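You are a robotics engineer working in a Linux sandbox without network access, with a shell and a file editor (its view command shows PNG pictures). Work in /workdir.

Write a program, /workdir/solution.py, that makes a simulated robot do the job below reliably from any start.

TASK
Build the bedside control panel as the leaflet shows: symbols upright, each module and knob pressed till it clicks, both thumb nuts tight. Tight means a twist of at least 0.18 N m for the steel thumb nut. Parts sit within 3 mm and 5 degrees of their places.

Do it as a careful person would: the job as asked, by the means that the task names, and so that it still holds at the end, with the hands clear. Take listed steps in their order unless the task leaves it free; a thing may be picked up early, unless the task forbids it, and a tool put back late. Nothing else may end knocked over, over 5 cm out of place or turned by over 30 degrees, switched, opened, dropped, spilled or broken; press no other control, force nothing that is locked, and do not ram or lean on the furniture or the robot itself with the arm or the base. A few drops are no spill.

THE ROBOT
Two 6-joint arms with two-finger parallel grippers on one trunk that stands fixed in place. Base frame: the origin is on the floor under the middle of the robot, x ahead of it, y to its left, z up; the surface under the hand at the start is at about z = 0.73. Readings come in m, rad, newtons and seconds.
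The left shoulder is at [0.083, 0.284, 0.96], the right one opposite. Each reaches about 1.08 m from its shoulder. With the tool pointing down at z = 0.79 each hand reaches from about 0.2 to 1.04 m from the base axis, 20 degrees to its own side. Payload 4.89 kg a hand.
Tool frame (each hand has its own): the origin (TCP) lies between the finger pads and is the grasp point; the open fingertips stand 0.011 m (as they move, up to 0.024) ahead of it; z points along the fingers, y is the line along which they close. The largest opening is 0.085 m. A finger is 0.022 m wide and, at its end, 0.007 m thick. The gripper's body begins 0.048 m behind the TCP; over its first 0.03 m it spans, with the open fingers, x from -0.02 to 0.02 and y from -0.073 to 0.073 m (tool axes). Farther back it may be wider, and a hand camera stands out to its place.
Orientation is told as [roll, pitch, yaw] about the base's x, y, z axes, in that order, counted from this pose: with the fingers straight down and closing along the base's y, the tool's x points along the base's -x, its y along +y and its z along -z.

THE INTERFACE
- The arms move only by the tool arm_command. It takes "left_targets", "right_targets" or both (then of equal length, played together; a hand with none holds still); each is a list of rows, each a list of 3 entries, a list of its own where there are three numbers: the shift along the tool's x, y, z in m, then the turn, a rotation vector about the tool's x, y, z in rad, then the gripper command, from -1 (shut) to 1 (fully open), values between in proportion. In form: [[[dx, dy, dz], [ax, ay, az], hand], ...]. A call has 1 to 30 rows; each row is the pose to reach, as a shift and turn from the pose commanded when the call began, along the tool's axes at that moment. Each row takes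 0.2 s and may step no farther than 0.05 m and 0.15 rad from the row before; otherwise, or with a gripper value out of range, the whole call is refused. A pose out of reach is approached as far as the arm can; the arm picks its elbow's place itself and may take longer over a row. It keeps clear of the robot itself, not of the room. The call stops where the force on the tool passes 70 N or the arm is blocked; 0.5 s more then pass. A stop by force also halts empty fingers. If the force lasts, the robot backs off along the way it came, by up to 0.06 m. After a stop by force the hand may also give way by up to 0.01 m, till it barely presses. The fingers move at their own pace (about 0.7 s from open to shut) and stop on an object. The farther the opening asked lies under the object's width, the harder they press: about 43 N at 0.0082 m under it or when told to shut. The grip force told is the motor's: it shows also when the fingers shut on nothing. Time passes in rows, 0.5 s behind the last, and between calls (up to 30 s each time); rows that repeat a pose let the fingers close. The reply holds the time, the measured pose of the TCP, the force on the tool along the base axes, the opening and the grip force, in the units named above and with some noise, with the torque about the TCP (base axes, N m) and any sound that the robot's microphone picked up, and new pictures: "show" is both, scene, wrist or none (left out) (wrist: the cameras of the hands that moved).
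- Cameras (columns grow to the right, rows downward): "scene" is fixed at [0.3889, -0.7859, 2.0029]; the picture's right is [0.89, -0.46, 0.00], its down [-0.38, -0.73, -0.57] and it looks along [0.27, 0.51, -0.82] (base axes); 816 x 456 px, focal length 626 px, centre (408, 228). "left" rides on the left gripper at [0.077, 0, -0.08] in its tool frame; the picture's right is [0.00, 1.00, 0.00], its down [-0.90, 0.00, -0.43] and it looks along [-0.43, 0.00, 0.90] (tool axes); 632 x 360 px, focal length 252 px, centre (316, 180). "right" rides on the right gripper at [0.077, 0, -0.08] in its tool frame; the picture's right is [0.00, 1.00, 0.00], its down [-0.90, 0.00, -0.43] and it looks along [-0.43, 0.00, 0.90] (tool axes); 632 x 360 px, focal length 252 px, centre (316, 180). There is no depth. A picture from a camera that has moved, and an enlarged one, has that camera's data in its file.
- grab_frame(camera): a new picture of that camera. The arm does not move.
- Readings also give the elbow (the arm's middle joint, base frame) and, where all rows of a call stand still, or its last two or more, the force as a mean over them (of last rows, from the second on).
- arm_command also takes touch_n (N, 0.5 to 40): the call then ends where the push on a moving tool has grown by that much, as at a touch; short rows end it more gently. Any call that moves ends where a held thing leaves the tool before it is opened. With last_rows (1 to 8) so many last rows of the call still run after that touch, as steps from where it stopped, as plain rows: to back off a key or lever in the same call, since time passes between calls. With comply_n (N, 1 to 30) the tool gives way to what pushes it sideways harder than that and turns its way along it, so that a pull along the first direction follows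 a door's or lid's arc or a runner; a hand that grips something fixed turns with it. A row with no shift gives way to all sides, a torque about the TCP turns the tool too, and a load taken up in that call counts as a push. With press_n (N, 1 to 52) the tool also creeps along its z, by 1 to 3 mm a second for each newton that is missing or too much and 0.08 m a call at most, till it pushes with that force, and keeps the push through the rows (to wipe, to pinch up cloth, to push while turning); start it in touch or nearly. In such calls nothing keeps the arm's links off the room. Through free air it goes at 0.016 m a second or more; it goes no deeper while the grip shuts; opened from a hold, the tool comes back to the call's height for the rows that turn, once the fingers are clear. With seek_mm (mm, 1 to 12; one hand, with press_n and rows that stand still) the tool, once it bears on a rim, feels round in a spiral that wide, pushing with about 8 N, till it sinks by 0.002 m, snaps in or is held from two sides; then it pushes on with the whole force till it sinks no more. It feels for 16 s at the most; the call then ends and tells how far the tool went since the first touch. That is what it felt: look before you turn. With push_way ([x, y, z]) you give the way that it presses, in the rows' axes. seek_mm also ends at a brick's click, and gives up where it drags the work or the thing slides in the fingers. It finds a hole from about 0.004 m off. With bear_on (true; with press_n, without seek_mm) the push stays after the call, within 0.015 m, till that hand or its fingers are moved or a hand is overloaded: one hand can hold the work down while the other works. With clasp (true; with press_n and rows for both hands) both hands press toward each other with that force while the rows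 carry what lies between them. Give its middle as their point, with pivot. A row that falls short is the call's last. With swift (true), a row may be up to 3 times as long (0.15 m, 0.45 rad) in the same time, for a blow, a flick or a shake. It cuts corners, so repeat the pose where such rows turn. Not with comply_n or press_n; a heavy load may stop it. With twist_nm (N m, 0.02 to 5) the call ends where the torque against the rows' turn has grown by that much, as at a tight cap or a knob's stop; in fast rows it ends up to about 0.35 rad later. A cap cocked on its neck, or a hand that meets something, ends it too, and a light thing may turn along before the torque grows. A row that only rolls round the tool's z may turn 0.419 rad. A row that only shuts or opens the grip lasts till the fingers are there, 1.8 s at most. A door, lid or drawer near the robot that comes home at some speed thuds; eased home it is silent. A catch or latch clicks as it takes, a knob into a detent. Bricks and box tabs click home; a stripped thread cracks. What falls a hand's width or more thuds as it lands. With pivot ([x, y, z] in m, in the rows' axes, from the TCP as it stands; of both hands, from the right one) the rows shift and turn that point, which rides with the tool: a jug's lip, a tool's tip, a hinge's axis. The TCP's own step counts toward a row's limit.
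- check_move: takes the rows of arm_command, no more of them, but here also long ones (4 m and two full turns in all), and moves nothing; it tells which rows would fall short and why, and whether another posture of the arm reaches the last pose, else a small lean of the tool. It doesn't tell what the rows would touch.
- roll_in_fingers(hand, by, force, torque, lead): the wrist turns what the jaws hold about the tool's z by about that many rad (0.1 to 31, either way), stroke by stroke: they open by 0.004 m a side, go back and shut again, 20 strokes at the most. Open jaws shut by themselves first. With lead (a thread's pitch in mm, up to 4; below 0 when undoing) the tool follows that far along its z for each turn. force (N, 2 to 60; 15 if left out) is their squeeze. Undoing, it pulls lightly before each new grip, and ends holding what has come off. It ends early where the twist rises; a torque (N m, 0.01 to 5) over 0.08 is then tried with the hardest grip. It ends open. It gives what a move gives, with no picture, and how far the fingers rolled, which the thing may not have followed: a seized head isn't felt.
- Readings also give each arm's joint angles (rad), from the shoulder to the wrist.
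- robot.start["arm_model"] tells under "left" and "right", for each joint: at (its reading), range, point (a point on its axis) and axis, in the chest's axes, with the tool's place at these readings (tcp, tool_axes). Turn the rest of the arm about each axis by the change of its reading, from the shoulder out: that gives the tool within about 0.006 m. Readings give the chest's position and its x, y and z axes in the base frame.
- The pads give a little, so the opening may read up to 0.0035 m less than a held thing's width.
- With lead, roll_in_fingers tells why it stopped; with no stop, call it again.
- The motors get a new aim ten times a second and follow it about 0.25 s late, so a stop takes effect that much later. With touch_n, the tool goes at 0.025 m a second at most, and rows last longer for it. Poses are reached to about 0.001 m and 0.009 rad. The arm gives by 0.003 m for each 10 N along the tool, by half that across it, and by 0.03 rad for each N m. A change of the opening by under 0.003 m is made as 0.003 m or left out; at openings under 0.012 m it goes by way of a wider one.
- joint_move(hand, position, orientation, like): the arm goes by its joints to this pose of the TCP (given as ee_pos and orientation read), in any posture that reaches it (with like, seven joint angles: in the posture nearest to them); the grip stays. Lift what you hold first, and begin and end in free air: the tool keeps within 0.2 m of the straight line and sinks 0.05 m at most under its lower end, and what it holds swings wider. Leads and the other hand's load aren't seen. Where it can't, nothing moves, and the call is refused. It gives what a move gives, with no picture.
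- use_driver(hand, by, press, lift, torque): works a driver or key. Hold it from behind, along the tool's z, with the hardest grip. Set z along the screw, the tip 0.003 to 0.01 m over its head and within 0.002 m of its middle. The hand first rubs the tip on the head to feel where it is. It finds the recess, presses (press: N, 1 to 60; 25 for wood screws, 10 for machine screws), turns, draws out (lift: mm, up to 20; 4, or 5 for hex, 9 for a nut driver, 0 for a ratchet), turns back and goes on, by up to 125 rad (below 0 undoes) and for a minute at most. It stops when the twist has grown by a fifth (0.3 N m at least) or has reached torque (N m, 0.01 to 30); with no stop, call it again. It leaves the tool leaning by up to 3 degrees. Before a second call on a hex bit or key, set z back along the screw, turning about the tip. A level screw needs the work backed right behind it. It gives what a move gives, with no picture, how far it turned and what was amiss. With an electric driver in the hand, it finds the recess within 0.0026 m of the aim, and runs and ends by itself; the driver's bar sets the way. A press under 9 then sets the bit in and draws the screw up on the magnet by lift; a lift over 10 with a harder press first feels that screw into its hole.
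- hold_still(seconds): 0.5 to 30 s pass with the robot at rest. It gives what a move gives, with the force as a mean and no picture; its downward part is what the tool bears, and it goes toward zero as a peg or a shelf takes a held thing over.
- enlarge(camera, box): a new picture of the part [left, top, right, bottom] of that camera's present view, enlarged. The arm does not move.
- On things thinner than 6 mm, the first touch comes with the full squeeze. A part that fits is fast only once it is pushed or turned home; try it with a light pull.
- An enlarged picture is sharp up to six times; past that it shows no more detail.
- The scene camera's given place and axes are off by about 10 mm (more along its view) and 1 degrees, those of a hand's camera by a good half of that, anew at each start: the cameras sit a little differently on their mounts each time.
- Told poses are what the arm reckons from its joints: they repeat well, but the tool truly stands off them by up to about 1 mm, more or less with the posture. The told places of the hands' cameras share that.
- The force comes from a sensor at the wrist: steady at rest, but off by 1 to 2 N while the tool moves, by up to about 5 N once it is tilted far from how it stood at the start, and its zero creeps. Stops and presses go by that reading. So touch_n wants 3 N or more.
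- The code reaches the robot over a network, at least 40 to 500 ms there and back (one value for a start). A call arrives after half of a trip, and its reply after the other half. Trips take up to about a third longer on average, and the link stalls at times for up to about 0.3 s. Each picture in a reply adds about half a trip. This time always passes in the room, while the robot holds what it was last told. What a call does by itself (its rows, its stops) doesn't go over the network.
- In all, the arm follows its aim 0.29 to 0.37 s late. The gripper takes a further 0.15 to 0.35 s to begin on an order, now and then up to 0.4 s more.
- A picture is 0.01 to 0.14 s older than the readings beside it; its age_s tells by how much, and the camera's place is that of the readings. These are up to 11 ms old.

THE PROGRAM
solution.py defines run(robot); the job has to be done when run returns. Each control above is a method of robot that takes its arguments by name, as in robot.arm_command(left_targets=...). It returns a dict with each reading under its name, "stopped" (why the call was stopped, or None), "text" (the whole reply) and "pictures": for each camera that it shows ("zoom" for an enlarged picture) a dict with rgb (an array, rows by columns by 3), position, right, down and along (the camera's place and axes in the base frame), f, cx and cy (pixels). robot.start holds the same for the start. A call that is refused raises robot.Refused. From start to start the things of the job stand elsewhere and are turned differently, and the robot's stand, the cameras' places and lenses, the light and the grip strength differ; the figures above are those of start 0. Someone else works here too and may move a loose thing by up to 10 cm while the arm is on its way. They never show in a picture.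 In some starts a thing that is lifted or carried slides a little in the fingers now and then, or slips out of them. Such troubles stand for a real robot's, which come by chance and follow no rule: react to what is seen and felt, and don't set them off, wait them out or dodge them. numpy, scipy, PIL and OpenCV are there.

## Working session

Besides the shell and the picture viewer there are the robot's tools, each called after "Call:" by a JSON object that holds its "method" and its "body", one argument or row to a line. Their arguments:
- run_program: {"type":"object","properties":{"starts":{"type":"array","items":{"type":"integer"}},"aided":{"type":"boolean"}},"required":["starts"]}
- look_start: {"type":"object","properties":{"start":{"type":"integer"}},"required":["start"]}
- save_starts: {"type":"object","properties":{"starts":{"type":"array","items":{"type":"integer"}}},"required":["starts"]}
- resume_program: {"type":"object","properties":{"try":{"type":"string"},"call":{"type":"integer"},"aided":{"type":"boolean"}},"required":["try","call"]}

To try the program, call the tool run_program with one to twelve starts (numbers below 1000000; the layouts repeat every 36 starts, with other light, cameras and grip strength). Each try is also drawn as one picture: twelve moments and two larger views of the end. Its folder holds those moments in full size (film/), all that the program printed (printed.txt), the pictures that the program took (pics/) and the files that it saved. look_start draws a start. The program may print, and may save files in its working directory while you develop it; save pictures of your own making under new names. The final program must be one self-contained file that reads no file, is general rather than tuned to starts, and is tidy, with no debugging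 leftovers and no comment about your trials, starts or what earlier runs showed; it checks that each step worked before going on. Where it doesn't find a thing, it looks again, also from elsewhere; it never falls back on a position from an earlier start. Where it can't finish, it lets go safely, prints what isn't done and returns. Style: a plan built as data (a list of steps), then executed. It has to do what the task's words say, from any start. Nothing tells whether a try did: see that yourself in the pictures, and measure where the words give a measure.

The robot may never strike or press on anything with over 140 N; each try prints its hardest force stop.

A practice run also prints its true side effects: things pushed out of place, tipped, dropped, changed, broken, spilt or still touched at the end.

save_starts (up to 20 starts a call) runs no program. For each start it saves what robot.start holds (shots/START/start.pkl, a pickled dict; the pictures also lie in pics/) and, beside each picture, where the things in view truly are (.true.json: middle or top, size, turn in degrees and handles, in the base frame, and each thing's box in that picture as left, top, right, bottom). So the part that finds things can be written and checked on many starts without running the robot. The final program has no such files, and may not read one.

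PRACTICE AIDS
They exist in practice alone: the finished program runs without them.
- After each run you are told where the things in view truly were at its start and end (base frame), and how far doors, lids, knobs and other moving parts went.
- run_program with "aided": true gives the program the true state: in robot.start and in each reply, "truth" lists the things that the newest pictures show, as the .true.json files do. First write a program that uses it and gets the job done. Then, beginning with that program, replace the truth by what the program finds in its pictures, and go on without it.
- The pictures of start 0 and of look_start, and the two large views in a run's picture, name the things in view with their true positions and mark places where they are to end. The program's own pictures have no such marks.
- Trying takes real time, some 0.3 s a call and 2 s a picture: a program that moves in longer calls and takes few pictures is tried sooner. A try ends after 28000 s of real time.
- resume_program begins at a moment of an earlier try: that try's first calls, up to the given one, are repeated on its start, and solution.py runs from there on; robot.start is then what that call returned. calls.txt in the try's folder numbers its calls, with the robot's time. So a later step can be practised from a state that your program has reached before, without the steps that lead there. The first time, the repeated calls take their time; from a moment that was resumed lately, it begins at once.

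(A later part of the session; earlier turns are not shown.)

```bash
cd /workdir; sed -n 1,520p src/main.py
```

```text
"""Builds the bedside control panel as its leaflet shows.

The hand cameras survey the table and are calibrated on the panel base. Every thing is found by
fitting its known edges to the pictures, and is measured again just before it is gripped and once
more in the hand. Lengths are in metres unless a comment says mm; poses are 4 x 4 matrices.
"""
import contextlib
import functools
import itertools
import math
from collections import namedtuple

import cv2
import numpy as np
from scipy.optimize import linear_sum_assignment

MM = 1e-3
DEG = math.pi / 180
X, Y, Z = np.eye(3)
HANDS = ('left', 'right')
TABLE_HEIGHT = 0.73  # about; measured on the base
TIGHT = 0.18  # N m, for a thumb nut
TRAVEL_HEIGHT = 0.07  # above the table, for the lowest point of hand and load


# ---------------------------------------------------------------- poses

def turn(vector):
    return cv2.Rodrigues(np.asarray(vector, float))[0]


def turn_vector(R):
    return cv2.Rodrigues(np.ascontiguousarray(R[:3, :3]))[0].ravel()


def pose(R=np.eye(3), at=(0, 0, 0)):
    T = np.eye(4)
    T[:3, :3], T[:3, 3] = R, at
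    return T


def inverse(T):
    return pose(T[:3, :3].T, -T[:3, :3].T @ T[:3, 3])


def carry(T, points):
    return np.asarray(points) @ T[:3, :3].T + T[:3, 3]


def shifted(T, by):
    return pose(T[:3, :3], T[:3, 3] + by)


def nudged(T, step, axes=np.eye(3)):
    """T after a shift (step[:3]) and a turn about its own origin (step[3:]), both told in `axes`."""
    return pose(turn(axes @ step[3:]) @ T[:3, :3], T[:3, 3] + axes @ step[:3])


def levelled(T, z):
    return pose(turn(math.atan2(T[1, 0], T[0, 0]) * Z), [*T[:2, 3], z])


def gap(A, B):
    """Distance and angle between two poses."""
    return np.linalg.norm(A[:3, 3] - B[:3, 3]), np.linalg.norm(turn_vector(A[:3, :3].T @ B[:3, :3]))


def unit(v):
    return v / np.maximum(np.linalg.norm(v, axis=-1, keepdims=True), 1e-12)


def apart(points, poses, distance):
    """Which points lie at least this far from all the poses, seen from above."""
    return np.all([np.linalg.norm(points[..., :2] - T[:2, 3], axis=-1) > distance for T in poses], 0)


def extents(x, y, z):
    """Tolerances along and about three axes, given in mm and degrees."""
    return np.array([x[0] * MM, y[0] * MM, z[0] * MM, x[1] * DEG, y[1] * DEG, z[1] * DEG])


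# ---------------------------------------------------------------- shapes

# A prism along z, in mm. Forms: box, disc, pit (only its rim shows), hole (goes right through),
# outline (edges without bulk) and bulk (bulk without edges).
Prism = namedtuple('Prism', 'form x y width length bottom top radius', defaults=(0,))
CORNERS = np.array(list(itertools.product((-1, 1), repeat=3)))


class Shape:
    """A thing's edges as points, each with the normals of its two faces, and its bulk as boxes."""

    def __init__(self, prisms, pitch=4):
        self.prisms, self.pitch = prisms, pitch
        edges, boxes = [], []
        for p in prisms:
            owner = -1
            if p.form in ('box', 'disc', 'bulk'):
                owner = len(boxes)
                boxes.append([[p.x, p.y, (p.bottom + p.top) / 2], [p.width / 2, p.length / 2, (p.top - p.bottom) / 2]])
            if p.form != 'bulk':
                edges += [(*edge, owner) for edge in self._edges(p)]
        points, self.face_a, self.face_b, radius, self.smooth, self.owner = map(np.array, zip(*edges))
        self.radius = radius[:, None] * MM
        self.core = points * MM - self.radius * (self.face_a + self.face_b)
        self.tangent = unit(np.cross(self.face_a, self.face_b))
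        self.boxes = np.array(boxes).reshape(-1, 2, 3) * MM

    def _edges(self, p):
        middle, half = np.array([p.x, p.y, 0]), np.array([p.width, p.length, 0]) / 2
        sides = [X, Y, -X, -Y]
        if p.form == 'disc':
            angles = np.linspace(0, 2 * math.pi, max(8, round(math.pi * p.width / self.pitch)), endpoint=False)
            rim = [(middle + n * p.width / 2, n) for n in (turn(a * Z) @ X for a in angles)]
        else:
            rim = []
            for n, t in zip(sides, np.roll(sides, 1, 0)):
                count = max(2, round(2 * abs(t @ half) / self.pitch))
                rim += [(middle + (n + t * s) * half, n) for s in np.linspace(-1, 1, count + 2)[1:-1]]
        hollow = p.form in ('pit', 'hole')
        for point, n in rim:
            yield point + p.top * Z, -n if hollow else n, Z, p.radius, False
            if p.form != 'pit' and p.top > p.bottom:
                yield point + p.bottom * Z, -n if hollow else n, -Z, p.radius, False
        if not hollow:
            is_disc = p.form == 'disc'
            for a, b in zip(sides, np.roll(sides, 1, 0)):
                for z in np.linspace(p.bottom, p.top, round((p.top - p.bottom) / self.pitch) + 2)[1:-1]:
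                    yield middle + (a + b) * half + z * Z, a, b, p.width / 2 if is_disc else p.radius, is_disc

    def edges_from(self, eye):
        """Points, tangents and weights of the edges that show from `eye`; outlines count double."""
        a = (self.face_a * (eye - self.core)).sum(1, keepdims=True)
        b = (self.face_b * (eye - self.core)).sum(1, keepdims=True)
        outline = (a > 0) != (b > 0)
        crease = (a > 0) & (b > 0) & ~self.smooth[:, None]
        out = np.where(outline, abs(b) * self.face_a + abs(a) * self.face_b, self.face_a + self.face_b)
        points = self.core + self.radius * unit(out)
        keep = np.flatnonzero(outline | crease)
        behind = pierced(points[keep], eye, self.boxes) & (self.owner[keep, None] != np.arange(len(self.boxes)))
        keep = keep[~behind.any(1)]
        return points[keep], self.tangent[keep], np.where(outline[keep, 0], 1.0, 0.5)

    def corners(self):
        """The eight corners of each box."""
        return self.boxes[:, :1] + CORNERS * self.boxes[:, 1:]

    def joined(self, other, at):
        x, y, z = np.asarray(at) / MM
        moved = [p._replace(x=p.x + x, y=p.y + y, bottom=p.bottom + z, top=p.top + z) for p in other.prisms]
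        return Shape(self.prisms + moved, self.pitch)


def pierced(points, eye, boxes):
    """Which of the boxes (middle, half size) stand between each point and the eye."""
    ray = (eye - points)[:, None]
    ray = np.where(abs(ray) < 1e-9, 1e-9, ray)
    middle, half = (boxes[:, 0] - points[:, None]) / ray, boxes[:, 1] / abs(ray)
    return np.maximum((middle - half).max(2), 0) + 1e-3 < np.minimum((middle + half).min(2), 1)


def skin(boxes, spacing):
    """Points all over the boxes' faces."""
    points = []
    for middle, half in boxes:
        lattice = np.array(list(itertools.product(*(np.linspace(-1, 1, int(2 * h / spacing) + 2) for h in half))))
        points.append(middle + half * lattice[abs(lattice).max(1) == 1])
    return np.vstack(points)


# ---------------------------------------------------------------- the kit

def module_shape(body, cap, shaft=False):
    prisms = [Prism('box', 0, 0, body, 42, -14, 0, 0.5), Prism('box', 0, 0, cap, 44, 0, 14, 1)]
    return Shape(prisms + [Prism('disc', 0, 0, 5, 5, 14, 23)] * shaft)


FRAME_TOP = 26
STUDS = (-120, 120)
WIDE_SEATS = [((i - 1.5) * 51, 34) for i in range(4)]
SWITCH_SEATS = [((i - 3.5) * 25.5, -34) for i in range(8)]

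# Loose parts have their origin in their middle; base, plate and leaflet on their underside.
SWITCH = module_shape(20, 22)
WIDE = module_shape(44, 48)
DIAL = module_shape(44, 48, shaft=True)
KNOB = Shape([Prism('disc', 0, 0, 25.5, 25.5, -8, 8, 1)], 3)
NUT = Shape([Prism('disc', 0, 0, 25.5, 25.5, -3.6, 7, 0.5), Prism('disc', 0, 0, 13, 13, -7, -3.6)], 3)
BASE = Shape([Prism('box', 0, 0, 270, 150, 3, FRAME_TOP)]
             + [Prism('outline', 0, 0, 211, 123, FRAME_TOP, FRAME_TOP)]
             + [Prism('pit', x, y, 45.2, 43.2, 12, FRAME_TOP) for x, y in WIDE_SEATS]
             + [Prism('pit', x, y, 21.2, 43.2, 12, FRAME_TOP) for x, y in SWITCH_SEATS]
             + [Prism('disc', x, 0, 6, 6, FRAME_TOP, 45) for x in STUDS], 8)
PLATE = Shape([Prism('outline', 0, 0, 270, 150, 0, 8), Prism('box', 0, 0, 124, 13, 8, 26, 1)]
              + [Prism('hole', 0, y, 205.4, 47.5, 0, 8) for y in (-34, 34)]
              + [Prism('bulk', 0, y, 269, w, 0.3, 7.7) for y, w in ((-66.4, 16.2), (0, 19.5), (66.4, 16.2))]
              + [Prism('bulk', x, 0, 31.3, 149, 0.3, 7.7) for x in (-118.85, 118.85)], 8)
TABLE = Shape([Prism('outline', 0, 0, 800, 1150, 0, 0)], 15)
LEAFLET = Shape([Prism('outline', 0, 0, 200, 420, 0, 0)]
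                + [Prism('bulk', 7 * k, 0, 210 - 14 * k, 430, 27 * k + 1, 27 * k + 28) for k in range(10)], 10)
SHEET = Shape([Prism('outline', 0, 0, 297, 420, 0, 0)], 8)
SHEET_ON_LEAFLET = pose(turn(-61 * DEG * Y), (-0.028, 0, 0.130))


class Sort:
    """What like parts share (mm): half size, the fingertips' height on the part when it is fitted,
    and how far above its seat it can first meet a rim."""

    def __init__(self, shape, half, tips, rim):
        self.shape, self.half, self.tips, self.rim = shape, np.array(half) * MM, tips * MM, rim * MM
        self.round, self.module = half[0] == half[1], half[2] == 14
        self.skin = skin(shape.boxes, 12 * MM)

    def top(self, T):
        corners = carry(T, CORNERS * self.half)
        return corners[corners[:, 2] > T[2, 3]]

    def rested(self, T, floor):
        return pose(T[:3, :3], [*T[:2, 3], floor - (self.shape.corners() @ T[2, :3]).min()])


SWITCHES, WIDES, DIALS = Sort(SWITCH, (11, 22, 14), 3, 14), Sort(WIDE, (24, 22, 14), 3, 14), Sort(DIAL, (24, 22, 14), 3, 14)
KNOBS, NUTS = Sort(KNOB, (12.75, 12.75, 8), -4, 8), Sort(NUT, (12.75, 12.75, 7), -4.8, 11)
PLATES = Sort(PLATE, (135, 6.5, 0), 15.5, 19)


class Kind:
    """A part by name: its colour as a share of the table's, and what is printed on its face.

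    A stroke is (points in mm, width, ink), the symbol's top toward +y. Width 0 fills the polygon, and
    a word as width is written into the box between the points. Ink is 1 for light, -1 for dark.
    """
    DOTS_PER_MM = 8

    def __init__(self, name, sort, colour, strokes=(), turns=(0,)):
        self.name, self.sort, self.colour, self.turns = name, sort, np.log(colour), turns
        self.ink = None
        if strokes:
            self.ink = np.zeros((48 * self.DOTS_PER_MM,) * 2, np.float32)
            for points, width, ink in strokes:
                self._draw(np.rint(self._dots(np.array(points, float))).astype(np.int32), width, ink)
            self.ink = cv2.GaussianBlur(self.ink, (0, 0), 0.7 * self.DOTS_PER_MM)

    def _dots(self, mm):
        return (mm * [1, -1] + 24) * self.DOTS_PER_MM

    def _draw(self, dots, width, ink):
        if isinstance(width, str):
            word = cv2.putText(np.zeros((60, 240), np.uint8), width, (8, 48), cv2.FONT_HERSHEY_SIMPLEX, 1.5, 1, 6)
            x, y, w, h = cv2.boundingRect(word)
            (left, top), (right, bottom) = dots.min(0), dots.max(0)
            self.ink[top:bottom, left:right] = ink * cv2.resize(word[y:y + h, x:x + w].astype(float), (right - left, bottom - top))
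        elif width:
            cv2.polylines(self.ink, [np.vstack([dots[:1], dots])], False, ink, round(width * self.DOTS_PER_MM))
        else:
            cv2.fillPoly(self.ink, [dots], ink)

    def ink_at(self, points):
        columns, rows = self._dots(points[:, :2] / MM).astype(int).T
        return self.ink[rows, columns]


def dial_dots(sizes, ink):
    return [([17.6 * (turn((210 - 30 * i) * DEG * Z) @ X)[:2]], size, ink) for i, size in enumerate(sizes)]


def rectangle(x, y, width, height, ink):
    return [(x + a * width / 2, y + b * height / 2) for a, b in ((-1, -1), (1, -1), (1, 1), (-1, 1))], 0, ink


BLACK = np.log([0.35, 0.35, 0.36])
READING = Kind('reading lamp switch', SWITCHES, (1.43, 1.40, 1.40), [
    ([(-2.8, 14.5), (2.8, 14.5), (5.7, 7.7), (-5.7, 7.7)], 0, -1), ([(0, 8), (0, 3)], 1.6, -1),
    rectangle(0, 2, 7.2, 1.5, -1), ([(-7.5, -12), (7.5, -8)], 'READ', -1)])
CEILING = Kind('ceiling light switch', SWITCHES, (0.87, 0.89, 0.93), [
    rectangle(0, 13.2, 13, 1.6, 1), ([(-4.2, 12), (4.2, 12), (2.8, 8), (-2.8, 8)], 0, 1),
    *[([(3 * k, 6.2), (5 * k, 2)], 1.3, 1) for k in (-1, 0, 1)], ([(-7.5, -12), (7.5, -8)], 'ROOM', 1)])
MASTER = Kind('master switch', SWITCHES, (0.40, 0.40, 0.43), [
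    ([(0, 7.3)], 12.4, 1), ([(0, 7.3)], 9.6, 0), ([(0, 10), (0, 14)], 5, 0), ([(0, 7.5), (0, 14.5)], 1.5, 1),
    ([(-7.5, -13), (7.5, -7.5)], 'ALL', 1)])
NIGHT = Kind('night light switch', SWITCHES, (0.42, 0.55, 0.84), [
    ([(0, 8)], 13, 1), ([(3.5, 10.5)], 11, 0), ([(-7.5, -12), (7.5, -8)], 'NIGHT', 1)])
PRIVACY = Kind('privacy switch', SWITCHES, (0.99, 0.38, 0.38), [
    ([(0, 8)], 13.3, 1), ([(0, 8)], 10.3, 0), rectangle(0, 8, 8, 2.4, 1), ([(-7.5, -12), (7.5, -8)], 'QUIET', 1)])
MAID = Kind('maid call switch', SWITCHES, (0.41, 0.71, 0.52), [
    ([(-5.5, 6.5), (-1.3, 2.7), (6.3, 13)], 2, 1), ([(-7.5, -13), (7.5, -7.5)], 'TIDY', 1)])
THERMOSTAT = Kind('thermostat module', DIALS, (1.31, 1.22, 1.07), [
    *dial_dots([2.9] * 9, -1), ([(-8, -19), (8, -15)], 'TEMP', -1)])
FAN = Kind('fan speed module', DIALS, (0.89, 0.90, 0.95), [
    *dial_dots(np.linspace(1.5, 4.2, 9), 1), ([(-6.5, -19.5), (6.5, -15)], 'FAN', 1)])
SOCKET = Kind('socket module', WIDES, (1.38, 1.35, 1.35), [
    *[([(x, 0)], 5.3, -1) for x in (-9.5, 9.5)], *[rectangle(0, y, 4, 4, -0.4) for y in (-17, 17)]], turns=(0, 180))
CHARGER = Kind('charger module', WIDES, (0.35, 0.36, 0.38), [
    *[rectangle(0, y, *size) for y in (10.5, -1.5) for size in ((14.5, 6.5, 0.6), (12.5, 4.5, 0), (11, 2, 1))],
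    ([(-6.5, -16.5), (6.5, -10)], '5 V', 1)])
GOLD_KNOB = Kind('thermostat knob', KNOBS, (1.15, 0.96, 0.51), turns=range(0, 360, 30))
BLACK_KNOB = Kind('fan speed knob', KNOBS, (0.34, 0.34, 0.35), turns=range(0, 360, 30))
THUMB_NUT = Kind('steel thumb nut', NUTS, (1.06, 1.06, 1.09), [([(0, 0)], 6.5, -1)], turns=range(0, 360, 30))
FACE_PLATE = Kind('face plate', PLATES, (1.3, 1.1, 0.5), turns=(0, 180))
STRAY = Kind('stray part', Sort(Shape([Prism('box', 0, 0, 50, 50, -25, 25)]), (25, 25, 25), 0, 0), (1, 1, 1))
SMALL_KINDS = (READING, CEILING, MASTER, NIGHT, PRIVACY, MAID, THERMOSTAT, FAN, SOCKET, CHARGER,
               GOLD_KNOB, BLACK_KNOB, THUMB_NUT)


# ---------------------------------------------------------------- the robot's body

DOWN = np.diag([-1.0, 1.0, -1.0])
UPPER_ARM, FOREARM, WRIST_OFFSET, WRIST_LINK, TOOL_LENGTH = 0.425, 0.392, 0.1333, 0.1, 0.242
MAX_OPENING = 0.085
CAMERA_AT, CAMERA_LOOKS, CAMERA_TILT = np.array([0.077, 0, -0.08]), np.array([-0.4305, 0, 0.9025]), 25.5


def fingertip(opening):
    """How far the fingertips stand ahead of the TCP."""
    return math.sqrt(0.05715 ** 2 - (opening / 2 - 0.0049) ** 2) - 0.0325


def finger_boxes(opening):
    """The fingers in the tool frame, as (middle, half size)."""
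    tip = fingertip(opening) / MM
    return np.array([[[0, side * (opening / 2 / MM + thick / 2), tip - (near + far) / 2], [wide, thick / 2, (far - near) / 2]]
                     for side in (-1, 1)
                     for wide, thick, near, far in ((11, 7.5, 0, 38), (11, 14, 7, 45), (14, 24, 33, 50), (20, 34, 42, 72))]) * MM


@functools.lru_cache(maxsize=None)
def hand_points(opening_mm):
    body = np.array([[[0, 0, -74], [22, 46, 26]], [[0, 0, -150], [39, 39, 50]],
                     [[-43, 0, -100], [15, 20, 22]], [[65, 0, -98], [36, 16, 20]]]) * MM
    fingers = finger_boxes(opening_mm * MM)
    return np.vstack([skin(fingers[[0, 1, 4, 5]], 6 * MM), skin(fingers[[2, 3, 6, 7]], 9 * MM), skin(body, 12 * MM)])


def lean_and_yaw(R):
    """A tool orientation as a lean (a level rotation vector) after a yaw."""
    axis = np.cross(-Z, R[:, 2])
    lean = unit(axis) * math.atan2(np.linalg.norm(axis), -R[2, 2])
    level = turn(-lean) @ R @ DOWN
    return lean, math.atan2(level[1, 0], level[0, 0])


def glide(start, goal, long_way):
    """Close-set tool poses from start to goal; seen from above, the wrist goes straight."""
    (lean0, yaw0), (lean1, yaw1) = lean_and_yaw(start[:3, :3]), lean_and_yaw(goal[:3, :3])
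    spin = math.remainder(yaw1 - yaw0, 2 * math.pi)
    spin -= math.copysign(2 * math.pi, spin) * long_way
    count = int(max(gap(start, goal)[0] / 0.012, (abs(spin) + np.linalg.norm(lean1 - lean0)) / 0.033)) + 2
    poses = []
    for f in np.linspace(0, 1, count)[1:]:
        R = turn(lean0 + f * (lean1 - lean0)) @ turn((yaw0 + f * spin) * Z) @ DOWN
        between = start + f * (goal - start)
        poses.append(pose(R, between[:3, 3] + TOOL_LENGTH * (R[:, 2] - between[:3, 2]) * [1, 1, 0]))
    return poses


# ---------------------------------------------------------------- pictures

class View:
    """A picture from a hand camera. `mount` is that camera's shared correction to its told pose;
    `screens` are the posed boxes that ride in front of it."""

    def __init__(self, picture, mount, screens):
        self.pixels = cv2.GaussianBlur(picture['rgb'].astype(np.float32), (0, 0), 0.7)
        axes = np.column_stack([picture['right'], picture['down'], picture['along']])
        self.told = pose(turn(turn_vector(axes)), picture['position'])
        self.focal, self.centre = picture['f'], np.array([picture['cx'], picture['cy']]) - 0.5
        self.size = np.array(self.pixels.shape[1::-1])
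        self.mount = mount
        self.screens = screens

    def camera(self, mount=None):
        return nudged(self.told, self.mount if mount is None else mount, self.told[:3, :3])

    def project(self, points, mount=None):
        local = carry(inverse(self.camera(mount)), points)
        return self.centre + self.focal * local[..., :2] / np.maximum(local[..., 2:], 1e-3)

    def sees(self, points, screens=()):
        """Which points are in the picture and behind neither the fingers nor other boxes."""
        at, eye = self.project(points), self.camera()[:3, 3]
        seen = ((at > 3) & (at < self.size - 4)).all(1)
        for T, boxes in [*self.screens, *screens]:
            seen[seen] = ~pierced(carry(inverse(T), points[seen]), carry(inverse(T), eye), boxes).any(1)
        return seen

    def sample(self, at):
        at = at.astype(np.float32)
        return cv2.remap(self.pixels, at[..., 0], at[..., 1], cv2.INTER_LINEAR, borderMode=cv2.BORDER_REPLICATE)

    def laid_flat(self, corner, cell, size):
        """The picture as it falls on level cells from this corner on; rows run along x, columns along y."""
        camera = self.camera()
        lens = np.array([[self.focal, 0, self.centre[0]], [0, self.focal, self.centre[1]], [0, 0, 1]])
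        plane = np.column_stack([Y * cell, X * cell, corner - camera[:3, 3]])
        return cv2.warpPerspective(self.pixels, lens @ camera[:3, :3].T @ plane, size,
                                   flags=cv2.INTER_LINEAR | cv2.WARP_INVERSE_MAP, borderMode=cv2.BORDER_REPLICATE)


class Edges:
    """A shape's edge points in one view, and the picture's contrast across each of them."""
    FAINT = 4.0

    def __init__(self, view, shape, T, screens=()):
        points, tangents, weights = shape.edges_from(carry(inverse(T), view.camera()[:3, 3]))
        seen = view.sees(carry(T, points), screens)
        self.view, self.T, self.points, self.weights = view, T, points[seen], weights[seen]
        self.at = view.project(carry(T, self.points))
        self.normals = unit(view.project(carry(T, self.points + 1e-4 * tangents[seen])) - self.at) @ [[0, 1], [-1, 0]]

    def offsets(self, T, mount=None):
        """How far the edges move across themselves, in pixels, with the shape at T."""
        return ((self.view.project(carry(T, self.points), mount) - self.at) * self.normals).sum(1)

    def rates(self, axes):
        return np.column_stack([self.offsets(nudged(self.T, step, axes)) for step in np.eye(6) * 1e-5]) / 1e-5

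    def contrast(self, reach):
        """Contrast at half-pixel steps from -reach to reach (a whole number of pixels)."""
        steps = np.arange(-2 * reach - 1, 2 * reach + 2) / 2
        line = self.view.sample(self.at[:, None] + steps[:, None] * self.normals[:, None])
        line = np.sqrt(line + 8) * 24  # the dark is less grainy, so small steps count for more there
        return np.sqrt(((line[:, 2:] - line[:, :-2]) ** 2).mean(2))

    def nearest(self, reach):
        """Offset of the clearest edge near each point, and how clear it is, from 0 to 1."""
        contrast = self.contrast(reach)
        before, here, after = contrast[:, :-2], contrast[:, 1:-1], contrast[:, 2:]
        steps = np.arange(1 - 2 * reach, 2 * reach) / 2
        peaks = np.where((here > before) & (here >= after), here, 0)
        best = (np.sqrt(peaks) * np.exp(-(steps / reach) ** 2)).argmax(1)
        before, here, after, peak = (a[np.arange(len(best)), best] for a in (before, here, after, peaks))
        fine = (before - after) / np.minimum(before - 2 * here + after, -1e-6) / 4
        return steps[best] + np.clip(fine, -0.25, 0.25), peak ** 2 / (peak ** 2 + self.FAINT ** 2)


def edges_in(views, shape, T, screens):
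    return [e for e in (Edges(view, shape, T, screens) for view in views) if len(e.points) >= 8]


def search(shape, T, views, span, axes=np.eye(3), screens=()):
    """Tries ever finer grids of poses within `span` (three or four of its six entries) for the best edge match."""
    free = np.flatnonzero(span)
    grid = np.array(list(itertools.product(np.linspace(-1, 1, 9), repeat=len(free))))
    for scale in (1, 0.35, 0.12):
        steps, score = grid * span[free] * scale, -0.03 * (grid ** 2).sum(1)
        found = edges_in(views, shape, T, screens)
        for e in found:
            rates = e.rates(axes)[:, free]
            moves = rates @ steps.T
            reach = int(abs(moves).max()) + 2
            contrast = e.contrast(reach)
            match = contrast / (contrast + 2 * Edges.FAINT)
            cell = max(1, int(np.median(abs(rates) @ span[free]) * scale / 3))
            match = cv2.blur(cv2.dilate(match, np.ones((1, cell | 1))), (cell | 1, 1))
            hits = np.take_along_axis(match, np.rint(2 * (moves + reach)).astype(int), 1)
            score += e.weights @ hits / sum(f.weights.sum() for f in found)
        step = np.zeros(6)
        step[free] = steps[score.argmax()]
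        T = nudged(T, step, axes)
    return T


def robust_step(rates, offsets, weights, moved, spread):
    """The step that best removes the offsets, outliers aside, while keeping moved + step near zero."""
    step = np.zeros(len(moved))
    for _ in range(3):
        trust = 2 * weights / (1 + ((offsets - rates @ step) / spread) ** 2)
        step = np.linalg.solve(rates.T * trust @ rates + np.eye(len(moved)), rates.T @ (trust * offsets) - moved)
    return step


def settle(shape, T, views, give, axes=np.eye(3), screens=()):
    """Fits the pose to the nearest edges, held to T by `give`. Returns it and its support, from 0 to 1."""
    start, moved, support = T, np.zeros(6), 0.0
    for reach in (3, 2, 2):
        found = edges_in(views, shape, T, screens)
        if not found:
            return start, 0.0
        offsets, clear = np.hstack([e.nearest(reach) for e in found])
        weights = np.concatenate([e.weights for e in found])
        support = np.average(clear * (abs(offsets) < 1.2), weights=weights)
        moved += robust_step(np.vstack([e.rates(axes) for e in found]) * give, offsets, weights * clear, moved, reach / 3)
        T = nudged(start, moved * give, axes)
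    return T, support


def align(shape, T, views, span, slack=0.0, axes=np.eye(3), screens=()):
    return settle(shape, search(shape, T, views, span, axes, screens), views, span + slack, axes, screens)


def pin_down(shape, T, view):
    """Fits a big shape in a single view, whose camera may sit well off its told place."""
    ray = unit(T[:3, 3] - view.told[:3, 3])
    fits = [align(shape, shifted(T, ray * depth * MM), [view], extents((20, 0), (20, 0), (0, 4)), extents((0, 1), (0, 1), (5, 0)))
            for depth in range(-40, 41, 4)]
    return max(fits, key=lambda fit: fit[1])


def calibrate(shape, T, close, far):
    """Fits the views' shared camera mount together with the shape's pose; returns that pose and its support."""
    pinned = [(view, own) for view in close for own, support in [pin_down(shape, T, view)] if support > 0.7]
    if len(pinned) < 3:
        return T, 0.0
    mount = close[0].mount
    give = np.r_[extents((50, 0.02), (50, 0.02), (5, 10)), extents((3, 0.4), (3, 0.4), (8, 0.4))]
    found = [Edges(view, shape, own) for view, own in pinned]
    for spread, reach, views in ((20, 2, []), (6, 2, []), (2, 2, []), (1, 2, []), (0.7, 2, close), (1.5, 4, close + far),
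                                 (1, 3, close + far), (0.7, 2, close + far), (0.5, 2, close + far)):
        found = edges_in(views, shape, T, ()) or found
        offsets, clear = np.hstack([e.nearest(reach) for e in found])

        def model(x):
            return np.concatenate([e.offsets(nudged(T, x[:6]), mount + x[6:]) for e in found])

        now = model(np.zeros(12))
        rates = np.column_stack([model(x) - now for x in np.diag(give) / 1000]) * 1000
        step = give * robust_step(rates, offsets - now, clear, np.r_[np.zeros(6), mount] / give, spread)
        T, mount[:] = nudged(T, step[:6]), mount + step[6:]
    return settle(shape, T, close, give[:6])
```

```bash
cd /workdir; sed -n 520,1000p src/main.py
```

```text
# ---------------------------------------------------------------- finding things

SEEN = 0.55  # the support from which a part counts as seen


class Grid:
    """Square cells over a part of the table; rows run along x, columns along y."""

    def __init__(self, low, high, cell):
        self.low, self.cell = np.array(low[:2], float), cell
        self.shape = tuple(np.ceil((np.array(high[:2]) - self.low) / cell).astype(int))

    def index(self, points):
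        return np.rint((points[..., :2] - self.low) / self.cell).astype(int)

    def place(self, index):
        return self.low + self.cell * np.asarray(index)

    def outline(self, points):
        """The points' convex outline, as OpenCV draws it."""
        return cv2.convexHull(self.index(points)[:, ::-1].astype(np.int32))

    def points(self, z, every=1):
        flat = self.place(np.stack(np.mgrid[:self.shape[0]:every, :self.shape[1]:every], -1))
        return np.dstack([flat, np.full(flat.shape[:2], z)])


def edge_field(views, grid, z):
    """The views' edges laid onto the level plane z, where those at that height agree, as doubled directions."""
    field, total = np.zeros((*grid.shape, 2), np.float32), np.zeros(grid.shape, np.float32)
    coarse = grid.points(z, 4)
    for view in views:
        camera = view.camera()
        weight = (camera[2, 3] - z) ** 2 / ((coarse - camera[:3, 3]) ** 2).sum(2) ** 2
        usable = weight > 0.05 * weight.max()
        usable[usable] = view.sees(coarse[usable])
        weight = cv2.erode((weight * usable).astype(np.float32), None)
        if not weight.any():
            continue
        left, top, width, height = cv2.boundingRect((weight > 0).astype(np.uint8))
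        window = np.s_[4 * top:4 * (top + height), 4 * left:4 * (left + width)]
        size = total[window].shape[::-1]
        weight = cv2.resize(weight[top:top + height, left:left + width], size)
        flat = cv2.GaussianBlur(view.laid_flat(coarse[top, left], grid.cell, size), (0, 0), 0.6)
        dx, dy = cv2.Sobel(flat, -1, 0, 1, scale=1 / 8), cv2.Sobel(flat, -1, 1, 0, scale=1 / 8)
        xx, yy, xy = (np.einsum('ijk,ijk->ij', a, b) / 3 for a, b in ((dx, dx), (dy, dy), (dx, dy)))
        field[window] += np.dstack([xx - yy, 2 * xy]) * (weight / (xx + yy + Edges.FAINT ** 2))[..., None]
        total[window] += weight
    return cv2.GaussianBlur(field / np.maximum(total, 0.1)[..., None], (0, 0), 0.7)


class Scan:
    """How well the top edges of a shape that rests at `rest` match the views, cell by cell, at the best yaw."""

    def __init__(self, shape, rest, yaws, views, grid):
        self.shape, self.rest, self.grid = shape, rest, grid
        R = rest[:3, :3]
        points, tangents, _ = shape.edges_from(R.T @ [0.01, 0.02, 50])
        points, tangents = points @ R.T, tangents @ R.T
        alike = (abs(points[:, 2, None] - points[:, 2]) < 2 * MM) & (abs(tangents[:, 2]) < 0.5)
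        top = alike[(alike.sum(1) * (1 + points[:, 2])).argmax()]
        points, tangents = points[top], tangents[top]
        field = cv2.split(edge_field(views, grid, rest[2, 3] + points[:, 2].mean()))
        half = int(np.linalg.norm(points[:, :2], axis=1).max() / grid.cell) + 2
        self.score, self.yaw = np.zeros(grid.shape, np.float32), np.zeros(grid.shape, np.float32)
        along_x = abs(tangents[:, 0]) > abs(tangents[:, 1])

        def match(points, tangents, yaw):
            cells = tuple(np.rint(points @ turn(yaw * Z).T / grid.cell).astype(int).T[:2] + half)
            doubled = 2 * (np.arctan2(tangents[:, 1], tangents[:, 0]) + yaw)
            total = 0
            for channel, weights in zip(field, (-np.cos(doubled), -np.sin(doubled))):
                kernel = np.zeros((2 * half + 1,) * 2, np.float32)
                np.add.at(kernel, cells, weights / len(points))
                total = total + cv2.filter2D(channel, -1, kernel, borderType=cv2.BORDER_CONSTANT)
            return np.maximum(total, 0)

        for yaw in np.radians(yaws):
            score = np.sqrt(match(points[along_x], tangents[along_x], yaw) * match(points[~along_x], tangents[~along_x], yaw))
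            self.yaw[score > self.score] = yaw
            self.score = np.maximum(self.score, score)

    def best(self, allowed=True):
        """The best score among the allowed cells, and the pose that has it."""
        score = self.score * allowed
        peak = np.unravel_index(score.argmax(), score.shape)
        return score[peak], pose(turn(self.yaw[peak] * Z) @ self.rest[:3, :3], [*self.grid.place(peak), self.rest[2, 3]])


def nearest_views(views, T, count=4):
    """The views that show this place best: from near, and with little of its surroundings cut off."""
    seeing = [v for v in views if v.sees(T[None, :3, 3])[0]]
    around = T[:3, 3] + CORNERS * [0.03, 0.03, 0.012]
    return sorted(seeing, key=lambda v: np.linalg.norm(v.told[:3, 3] - T[:3, 3]) / v.focal * (3 - 2 * v.sees(around).mean()))[:count]


def table_colour(view, T, floor):
    ring = np.array([[*(T[:2, 3] + r * (turn(a * DEG * Z) @ X)[:2]), floor] for a in range(0, 360, 10) for r in (0.04, 0.05, 0.07)])
    ring = ring[view.sees(ring)]
    if len(ring) < 8:
        return None
    colours = view.sample(view.project(ring)[None])[0] + 1
    level = colours.sum(1)
    return colours[abs(level / np.sort(level)[len(level) * 2 // 3] - 1) < 0.12].mean(0)


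def top_colours(sort, T, views, tables):
    """For each uppermost face: whether it is a module's black body, and its colour against the table's."""
    up = np.rint(T[2, :3])
    boxes = sort.shape.boxes[:1 + sort.module]
    levels = boxes[:, 0] @ up + boxes[:, 1] @ abs(up)
    spread = np.array(list(itertools.product(np.linspace(-0.7, 0.7, 6), repeat=3))) * (1 - abs(up)) + up
    found = []
    for i in np.flatnonzero(levels > levels.max() - 2 * MM):
        points = carry(T, boxes[i, 0] + np.unique(spread, axis=0) * boxes[i, 1])
        seen = [(v, table, points[v.sees(points)]) for v, table in zip(views, tables) if table is not None]
        colours = [np.median(v.sample(v.project(p)[None])[0] + 1, 0) / table for v, table, p in seen if len(p) > 5]
        if colours:
            found.append((i < len(boxes) - 1, np.median(np.log(colours), 0)))
    return found


def colour_misfit(seen, expected):
    off = seen - expected
    return math.hypot(off.mean() / 0.12, np.linalg.norm(off - off.mean()) / 0.06)


def print_match(kind, T, views):
    """How well the part's face shows this kind's print, from -1 to 1; None if no view shows the face."""
    half = kind.sort.half
    reach = half[0] * 0.68 if kind.sort.round else half[0] - 2 * MM
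    x, y = np.mgrid[-reach:reach:0.6 * MM, -20 * MM:20 * MM:0.6 * MM].reshape(2, -1)
    wanted = abs(y) < reach if kind.sort.round else np.hypot(x, y) > (12 * MM if kind.sort is DIALS else -1)
    face = np.column_stack([x, y, np.full(len(x), half[2])])[wanted]
    points = carry(T, face)
    sharpness = [v.focal * (T[:3, 2] @ ray) / (ray @ ray) for v in views for ray in [v.told[:3, 3] - points[0]]]
    for i in np.argsort(sharpness)[::-1]:
        seen = views[i].sees(points)
        if sharpness[i] > 400 and seen.mean() > 0.7 and T[:3, 2] @ unit(views[i].told[:3, 3] - points[0]) > 0.35:
            shade = views[i].sample(views[i].project(points[seen])[None])[0].mean(1)
            return float(unit(shade - shade.mean()) @ unit(kind.ink_at(face[seen]) - kind.ink_at(face[seen]).mean()))
    return None


class Part:
    """A loose part: where it lies, and how badly each kind that it could be fits its looks."""
    FLIPS = [np.diag([*signs, 1.0]) for signs in ((1, 1, 1), (-1, -1, 1), (1, -1, -1), (-1, 1, -1))]

    def __init__(self, kind, T):
        self.kind, self.T, self.misfit = kind, T, {kind: 0.0}
        self.support = 1.0

    @property
    def sort(self):
        return self.kind.sort

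    @property
    def shape(self):
        return self.kind.sort.shape

    def read(self, views, floor):
        """Decides from colours, print and outline what the part is and which way round it lies."""
        kinds = [k for k in SMALL_KINDS if k.sort.half[0] == self.sort.half[0]]
        tables = [table_colour(v, self.T, floor) for v in views]
        give = extents((2, 0.1), (2, 0.1), (0.3, 0.1 if self.sort.round and abs(self.T[2, 2]) > 0.5 else 4))
        readings = []
        for sort, flip in itertools.product(dict.fromkeys(k.sort for k in kinds), self.FLIPS):
            T = sort.rested(self.T @ flip, floor)
            would_topple = abs(T[2, :3]).max() < 0.97 and not (sort is DIALS and T[2, 2] < 0)
            if would_topple or sort.round and flip[0, 0] < 0:
                continue
            T, support = settle(sort.shape, T, views, give)
            colours = top_colours(sort, T, views, tables)
            for kind in (k for k in kinds if k.sort is sort):
                match = print_match(kind, T, views) if kind.ink is not None else None
                misfit = sum(colour_misfit(c, BLACK if is_body else kind.colour) for is_body, c in colours)
                misfit += 15 * (1 - support) + (0 if match is None else 10 * (0.3 - match))
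                misfit += 0.3 * (flip is not self.FLIPS[0]) + 1.5 * (T[2, 2] < -0.5)
                readings.append((misfit, kind, T, support))
        self.misfit = {kind: min(r[0] for r in readings if r[1] is kind) for kind in kinds}
        _, self.kind, self.T, self.support = min(readings, key=lambda r: r[0])


# The ways in which parts come to rest: a kind that stands for its like, its tilt, and the yaws to try.
LYING, ON_END = turn(-90 * DEG * Y), turn(90 * DEG * X)
RESTS = [(MASTER, LYING, 180), (MASTER, np.eye(3), 180), (MASTER, ON_END, 180), (SOCKET, np.eye(3), 180),
         (SOCKET, LYING, 180), (SOCKET, ON_END, 180), (BLACK_KNOB, np.eye(3), 1)]


# Rests without a level face for a scan to find: round parts on their rims, and a dial on its shaft and one edge.
ODD_RESTS = [(BLACK_KNOB, LYING, 180), (THUMB_NUT, LYING, 360),
             (FAN, turn(155.5 * DEG * X), 360), (FAN, turn(157.5 * DEG * Y), 360)]


def odd_guesses(T, views, floor):
    """The best first guesses at a part that lies near T in one of the odd rests."""
    fits = [(kind, *align(kind.sort.shape, kind.sort.rested(pose(turn(yaw * DEG * Z) @ R, T[:3, 3]), floor), views[:2],
                          extents((10, 0), (10, 0), (0, 15))))
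            for kind, R, yaws in ODD_RESTS for yaw in range(0, yaws, 30)]
    return [(kind, T, 8) for kind, T, _ in sorted(fits, key=lambda fit: -fit[2])[:4]]


def best_reading(guesses, views, floor):
    """The part that fits best, starting from guesses (kind, pose, degrees of yaw to try); None if none fits."""
    parts = []
    for kind, T, spin in guesses:
        T, support = align(kind.sort.shape, T, views, extents((3, 0), (3, 0), (0, spin)))
        if support > 0.45:
            parts.append(Part(kind, T))
            parts[-1].read(views, floor)
    return min((p for p in parts if p.support > SEEN and p.misfit[p.kind] < 14), key=lambda p: p.misfit[p.kind], default=None)


def find_parts(views, grid, allowed, floor, thorough):
    """The small parts that the views show on the allowed cells."""
    scans = [Scan(kind.sort.shape, kind.sort.rested(pose(R), floor), range(0, yaws, 10), views, grid) for kind, R, yaws in RESTS]
    allowed, parts = allowed.astype(np.uint8), []
    for _ in range(80):
        score, T = max((scan.best(allowed) for scan in scans), key=lambda found: found[0])
        if score < (0.2 if thorough else 0.28):
            break
        centre = tuple(int(i) for i in grid.index(T[:3, 3])[::-1])
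        around = cv2.circle(np.zeros_like(allowed), centre, int(16 * MM / grid.cell), 1, -1) & allowed
        near = nearest_views(views, T)
        guesses = [(kind, at, 8 * (yaws > 1)) for scan, (kind, _, yaws) in zip(scans, RESTS)
                   for rival, at in [scan.best(around)] if rival > 0.55 * score]
        part = best_reading(guesses, near, floor)
        if thorough and (not part or part.misfit[part.kind] > 4):
            part = best_reading(guesses + odd_guesses(T, near, floor), near, floor)
        if part:
            parts.append(part)
            cv2.fillConvexPoly(allowed, grid.outline(carry(part.T, CORNERS * (part.sort.half + 14 * MM))), 0)
        cv2.circle(allowed, centre, int(8 * MM / grid.cell), 0, -1)
    return parts


def agreement(views, grid, z):
    """How well the patterns of the views agree on the level plane z, from 0 to 1; it takes three views."""
    coarse, size = grid.points(z, 6), grid.shape[::-1]
    total = squares = count = 0
    for view in views:
        seen = view.sees(coarse.reshape(-1, 3)).reshape(coarse.shape[:2])
        seen = cv2.resize(cv2.erode(seen.astype(np.float32), None), size)
        flat = np.sqrt(view.laid_flat(coarse[0, 0], grid.cell, size) + 8) * 24
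        flat -= cv2.GaussianBlur(flat, (0, 0), 2)
        flat *= (seen / np.sqrt(cv2.GaussianBlur((flat ** 2).sum(2), (0, 0), 2.5) + Edges.FAINT ** 2))[..., None]
        total, squares, count = total + flat, squares + (flat ** 2).sum(2), count + seen
    return cv2.GaussianBlur((total ** 2).sum(2) - squares, (0, 0), 2.5) / np.maximum(count * (count - 1), 6)


def find_stray(views, grid, known, floor):
    """Points on the biggest thing of a part's size that stands above the `known` heights; None if there is none."""
    levels = floor + np.arange(-4, 92, 2) * MM
    scores = np.array([agreement(views, grid, z) for z in levels])
    best, points = scores.max(0), grid.points(0) + levels[scores.argmax(0), None] * Z
    odd = (best > 0.5) & (points[..., 2] > floor + known + 3 * MM)
    doubts = 0
    for view in views:  # a real point hides what lies behind it
        eye, rays = view.camera()[:3, 3], points[odd] - view.camera()[:3, 3]
        behind = eye + rays * ((levels[:, None] - eye[2]) / rays[:, 2])[..., None]
        rows, columns = np.moveaxis(np.clip(grid.index(behind), 0, np.array(grid.shape) - 1), -1, 0)
        rivals = scores[np.arange(len(levels))[:, None], rows, columns] * (abs(levels[:, None] - points[odd][:, 2]) > 9 * MM)
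        doubts += rivals.max(0, initial=0) > best[odd] - 0.05
    odd[odd] = doubts < 2
    count, labels = cv2.connectedComponents(cv2.dilate(odd.astype(np.uint8), np.ones((11, 11))))
    for blob in sorted((points[odd & (labels == i)] for i in range(1, count)), key=len, reverse=True):
        blob = blob[abs(blob[:, 2] - np.median(blob[:, 2])) < 16 * MM]
        if len(blob) > 100 and 12 * MM < min(cv2.minAreaRect(blob[:, :2].astype(np.float32))[1]) < 65 * MM:
            return blob
    return None


# ---------------------------------------------------------------- the arms

class Trouble(Exception):
    """Something went otherwise than planned; things `near` that point may have moved."""

    def __init__(self, what, near=None):
        super().__init__(what)
        self.near = None if near is None else np.array(near[:3, 3])


class Stuck(Exception):
    """The work cannot go on."""


Posture = namedtuple('Posture', 'stretch roll bulk')


class Arm:
    """One arm: its readings, its reach, and its moves and pictures."""
    MAX_STRETCH, MAX_ROLL = 0.808, 2.95
    BALL = np.vstack([np.eye(3), -np.eye(3), unit(CORNERS)])

    def __init__(self, robot, side):
        self.robot, self.side = robot, side
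        self.sign = 1 if side == 'right' else -1
        self.root = np.add(robot.start['chest position'], robot.start['arm_model'][side]['point'][0])
        self.rest = pose(DOWN, (0.45, -0.42 * self.sign, 1.0))
        self.mount, self.floor, self.opening = np.zeros(6), TABLE_HEIGHT, MAX_OPENING
        self.load, self.load_pose, self.load_width = None, None, None
        self._note(robot.start)

    def _note(self, reply):
        roll, pitch, yaw = reply[self.side + '_orientation']
        self.T = pose(turn(yaw * Z) @ turn(pitch * Y) @ turn(roll * X) @ DOWN, reply[self.side + '_ee_pos'])
        self.width, self.twist = reply[self.side + '_width'], reply[self.side + '_torque'][2]
        self.weight = -reply[self.side + '_ft_force'][2]
        self.stopped = reply.get('stopped')
        self.clicked = any(sound in str(reply.get('heard')) for sound in ('snap', 'click'))

    def posture(self, T):
        """The arm with its tool at T, or None where that is out of reach."""
        along = T[:3, 2]
        wrist = T[:3, 3] - TOOL_LENGTH * along - self.root
        radius = math.hypot(wrist[0], wrist[1])
        if radius < 0.2:
            return None
        pan = math.atan2(wrist[1], wrist[0]) - self.sign * math.asin(WRIST_OFFSET / radius)
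        ahead, aside = np.array([math.cos(pan), math.sin(pan), 0]), np.array([-math.sin(pan), math.cos(pan), 0])
        link = unit(np.cross(along, aside))
        knee = wrist - WRIST_LINK * link
        stretch = math.hypot(knee @ ahead, knee[2])
        roll = self.sign * math.atan2(np.cross(T[:3, 0], link) @ along, -link @ T[:3, 0])
        if not 0.24 < stretch < self.MAX_STRETCH or abs(roll) > self.MAX_ROLL or abs(pan) > 1.05 or abs(along @ aside) > 0.9:
            return None
        forearm_end = knee - self.sign * WRIST_OFFSET * aside
        joints = np.array([wrist, (wrist + knee) / 2, knee, (knee + forearm_end) / 2, forearm_end]) + self.root
        return Posture(stretch, roll, (joints[:, None] + 0.06 * self.BALL).reshape(-1, 3))

    def points(self, opening=None):
        """The hand and its load, in the tool frame."""
        hand = hand_points(round((self.load_width if self.load else opening or self.opening) / MM))
        return np.vstack([hand, carry(self.load_pose, self.load.sort.skin)]) if self.load else hand

    def aloft(self, T, points=None):
        """T, raised until hand and load clear all the low things on the table."""
        lowest = ((self.points() if points is None else points) @ T[2, :3]).min() + T[2, 3]
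        return shifted(T, Z * max(0, self.floor + TRAVEL_HEIGHT - lowest))

    def command(self, rows, **options):
        grip = float(np.clip(2 * self.opening / MAX_OPENING - 1, -1, 1))
        rows = [[[float(v) for v in shift], [float(v) for v in spin], grip] for shift, spin in rows]
        start = self.T[:3, 3]
        try:
            self._note(self.robot.arm_command(**{self.side + '_targets': rows}, **options))
        except self.robot.Refused as refusal:
            raise Trouble(f'a move was refused ({refusal})')
        if self.load and self.width < self.load_width - 4 * MM:
            name, self.load, back = self.load.kind.name, None, start - self.T[:3, 3]  # the stop comes late
            raise Trouble(f'the {name} slipped out of the fingers', shifted(self.T, unit(back) * min(np.linalg.norm(back), 0.08)))

    def row(self, T):
        relative = inverse(self.T) @ T
        return relative[:3, 3], turn_vector(relative)

    def follow(self, poses, repeats=3):
        """Moves through close-set poses in free air, as fast as the rows allow."""
        poses = list(poses)
        goal = poses[-1]
        while poses:
            rows, last = [], (np.zeros(3), np.zeros(3))
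            while poses and len(rows) < 28 and np.linalg.norm(last[1]) < 2.8:
                row = self.row(poses.pop(0))
                while poses:
                    farther = self.row(poses[0])
                    if np.linalg.norm(farther[0] - last[0]) > 0.048 or np.linalg.norm(farther[1] - last[1]) > 0.145:
                        break
                    row, _ = farther, poses.pop(0)
                rows.append(last := row)
            self.command(rows + [last] * (not poses))
            if self.stopped:
                raise Trouble(f'the {self.side} arm was stopped ({self.stopped})', self.T)
        distance, angle = gap(self.T, goal)
        if repeats and 6 * MM < distance < 0.04:  # a push leaves the arm's aim behind its pose
            self.follow(glide(self.T, goal, False), repeats - 1)
        elif distance > 0.015 or angle > 0.08:
            raise Trouble(f'the {self.side} arm fell short')

    def go(self, T):
        self.follow(glide(self.T, T, False))

    def lift(self):
        """Straight up to the travelling height."""
        above = self.aloft(self.T)
        if above[2, 3] > self.T[2, 3] + 3 * MM:
            self.go(above)

    def lower(self, T, touch):
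        """Sideways to above T, then down to it unless it touches before; returns how far above T it ends."""
        drop = max(self.T[2, 3] - T[2, 3], MM)
        distance, angle = gap(self.T, shifted(T, Z * drop))
        if distance > 0.025 or angle > 0.1:
            self.go(shifted(T, Z * drop))
        slow = min(drop, 10 * MM)
        heights = [*np.linspace(drop, slow, min(18, int((drop - slow) / 0.005) + 1)), *np.linspace(slow, 0, 8)[1:], 0]
        self.command([self.row(shifted(T, Z * h)) for h in heights], touch_n=touch)
        return self.T[2, 3] - T[2, 3]

    def press(self, force, seek=None):
        """Pushes straight down; tells whether something clicked."""
        options = {'seek_mm': seek} if seek else {}
        self.command([(np.zeros(3), np.zeros(3))] * (3 if seek else 10), press_n=force,
                     push_way=(-self.T[2, :3]).tolist(), **options)
        return self.clicked

    def set_opening(self, opening):
        self.opening = opening
        self.command([(np.zeros(3), np.zeros(3))])

    def let_go(self):
        part, self.load = self.load, None
        part.T = self.T @ self.load_pose
        self.set_opening(self.load_width + 8 * MM)
        return part

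    def look(self, at=None, zoom=1):
        """A new picture, if asked enlarged around a point."""
        if zoom == 1:
            picture = self.robot.grab_frame(camera=self.side)['pictures'][self.side]
        else:
            whole = self.robot.start['pictures'][self.side]
            size = np.array(whole['rgb'].shape[1::-1])
            ray = carry(inverse(self.T), at) - CAMERA_AT
            pixel = size / 2 + whole['f'] * np.array([ray[1], ray @ np.cross(CAMERA_LOOKS, Y)]) / (ray @ CAMERA_LOOKS)
            corner = np.clip(pixel - size / zoom / 2, 0, size - size / zoom)
            picture = self.robot.enlarge(camera=self.side, box=[*corner.tolist(), *(corner + size / zoom).tolist()])['pictures']['zoom']
        return View(picture, self.mount, [(self.T, finger_boxes(max(self.width, 0)) + [[0], [1.5 * MM]])])

    def load_screen(self):
        return [(self.T @ self.load_pose, self.load.shape.boxes + [[0], [1.5 * MM]])] if self.load else []


# ---------------------------------------------------------------- the room

class Room:
    """What is known to stand on the table."""

    def __init__(self):
        self.floor = TABLE_HEIGHT
        self.table = self.leaflet = self.base = None
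        self.panel = BASE
        self.loose, self.fitted = [], []

    def seat(self, step, yaw=0):
        return self.base @ pose(turn(yaw * DEG * Z), step.seat)

    def fit(self, step):
        self.fitted.append(step)
        if step.kind.sort.module:
            self.panel = self.panel.joined(step.kind.sort.shape, step.seat)

    def things(self, without=()):
        """Shapes and poses of all that stands here, but for the parts and shapes in `without`."""
        found = [(LEAFLET, self.leaflet), (self.panel, self.base)]
        found += [(step.kind.sort.shape, self.seat(step)) for step in self.fitted if not step.kind.sort.module]
        found += [(part.shape, part.T) for part in self.loose if part not in without]
        return [(shape, T) for shape, T in found if T is not None and shape not in without]

    def screens(self, around, without=()):
        return [(T, shape.boxes) for shape, T in self.things(without)
                if shape is not LEAFLET and gap(T, around)[0] < 0.25]

    def on_table(self, points, margin):
        return (abs(carry(inverse(self.table), points)[..., :2]) < np.array([0.4, 0.575]) - margin).all(-1)


class Relief:
    """The room as a height map, to tell where an arm has room."""
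    GRID = Grid((-0.1, -0.9), (1.5, 0.9), 2 * MM)

    def __init__(self, room, without=()):
        self.heights = np.zeros(self.GRID.shape, np.float32)
        boxes = [carry(T, corners) for shape, T in room.things(without) for corners in shape.corners()]
        if room.table is not None:
            boxes.append(carry(room.table, [0, 0.875, 0] + CORNERS * [0.9, 0.19, 2]))  # the wall at the table's left
        for corners in sorted(boxes, key=lambda c: c[:, 2].max()):
            cv2.fillConvexPoly(self.heights, self.GRID.outline(corners), float(corners[:, 2].max() - room.floor))
        self.tight = cv2.dilate(self.heights, cv2.getStructuringElement(cv2.MORPH_ELLIPSE, (5, 5))) + 0.5 * MM
```

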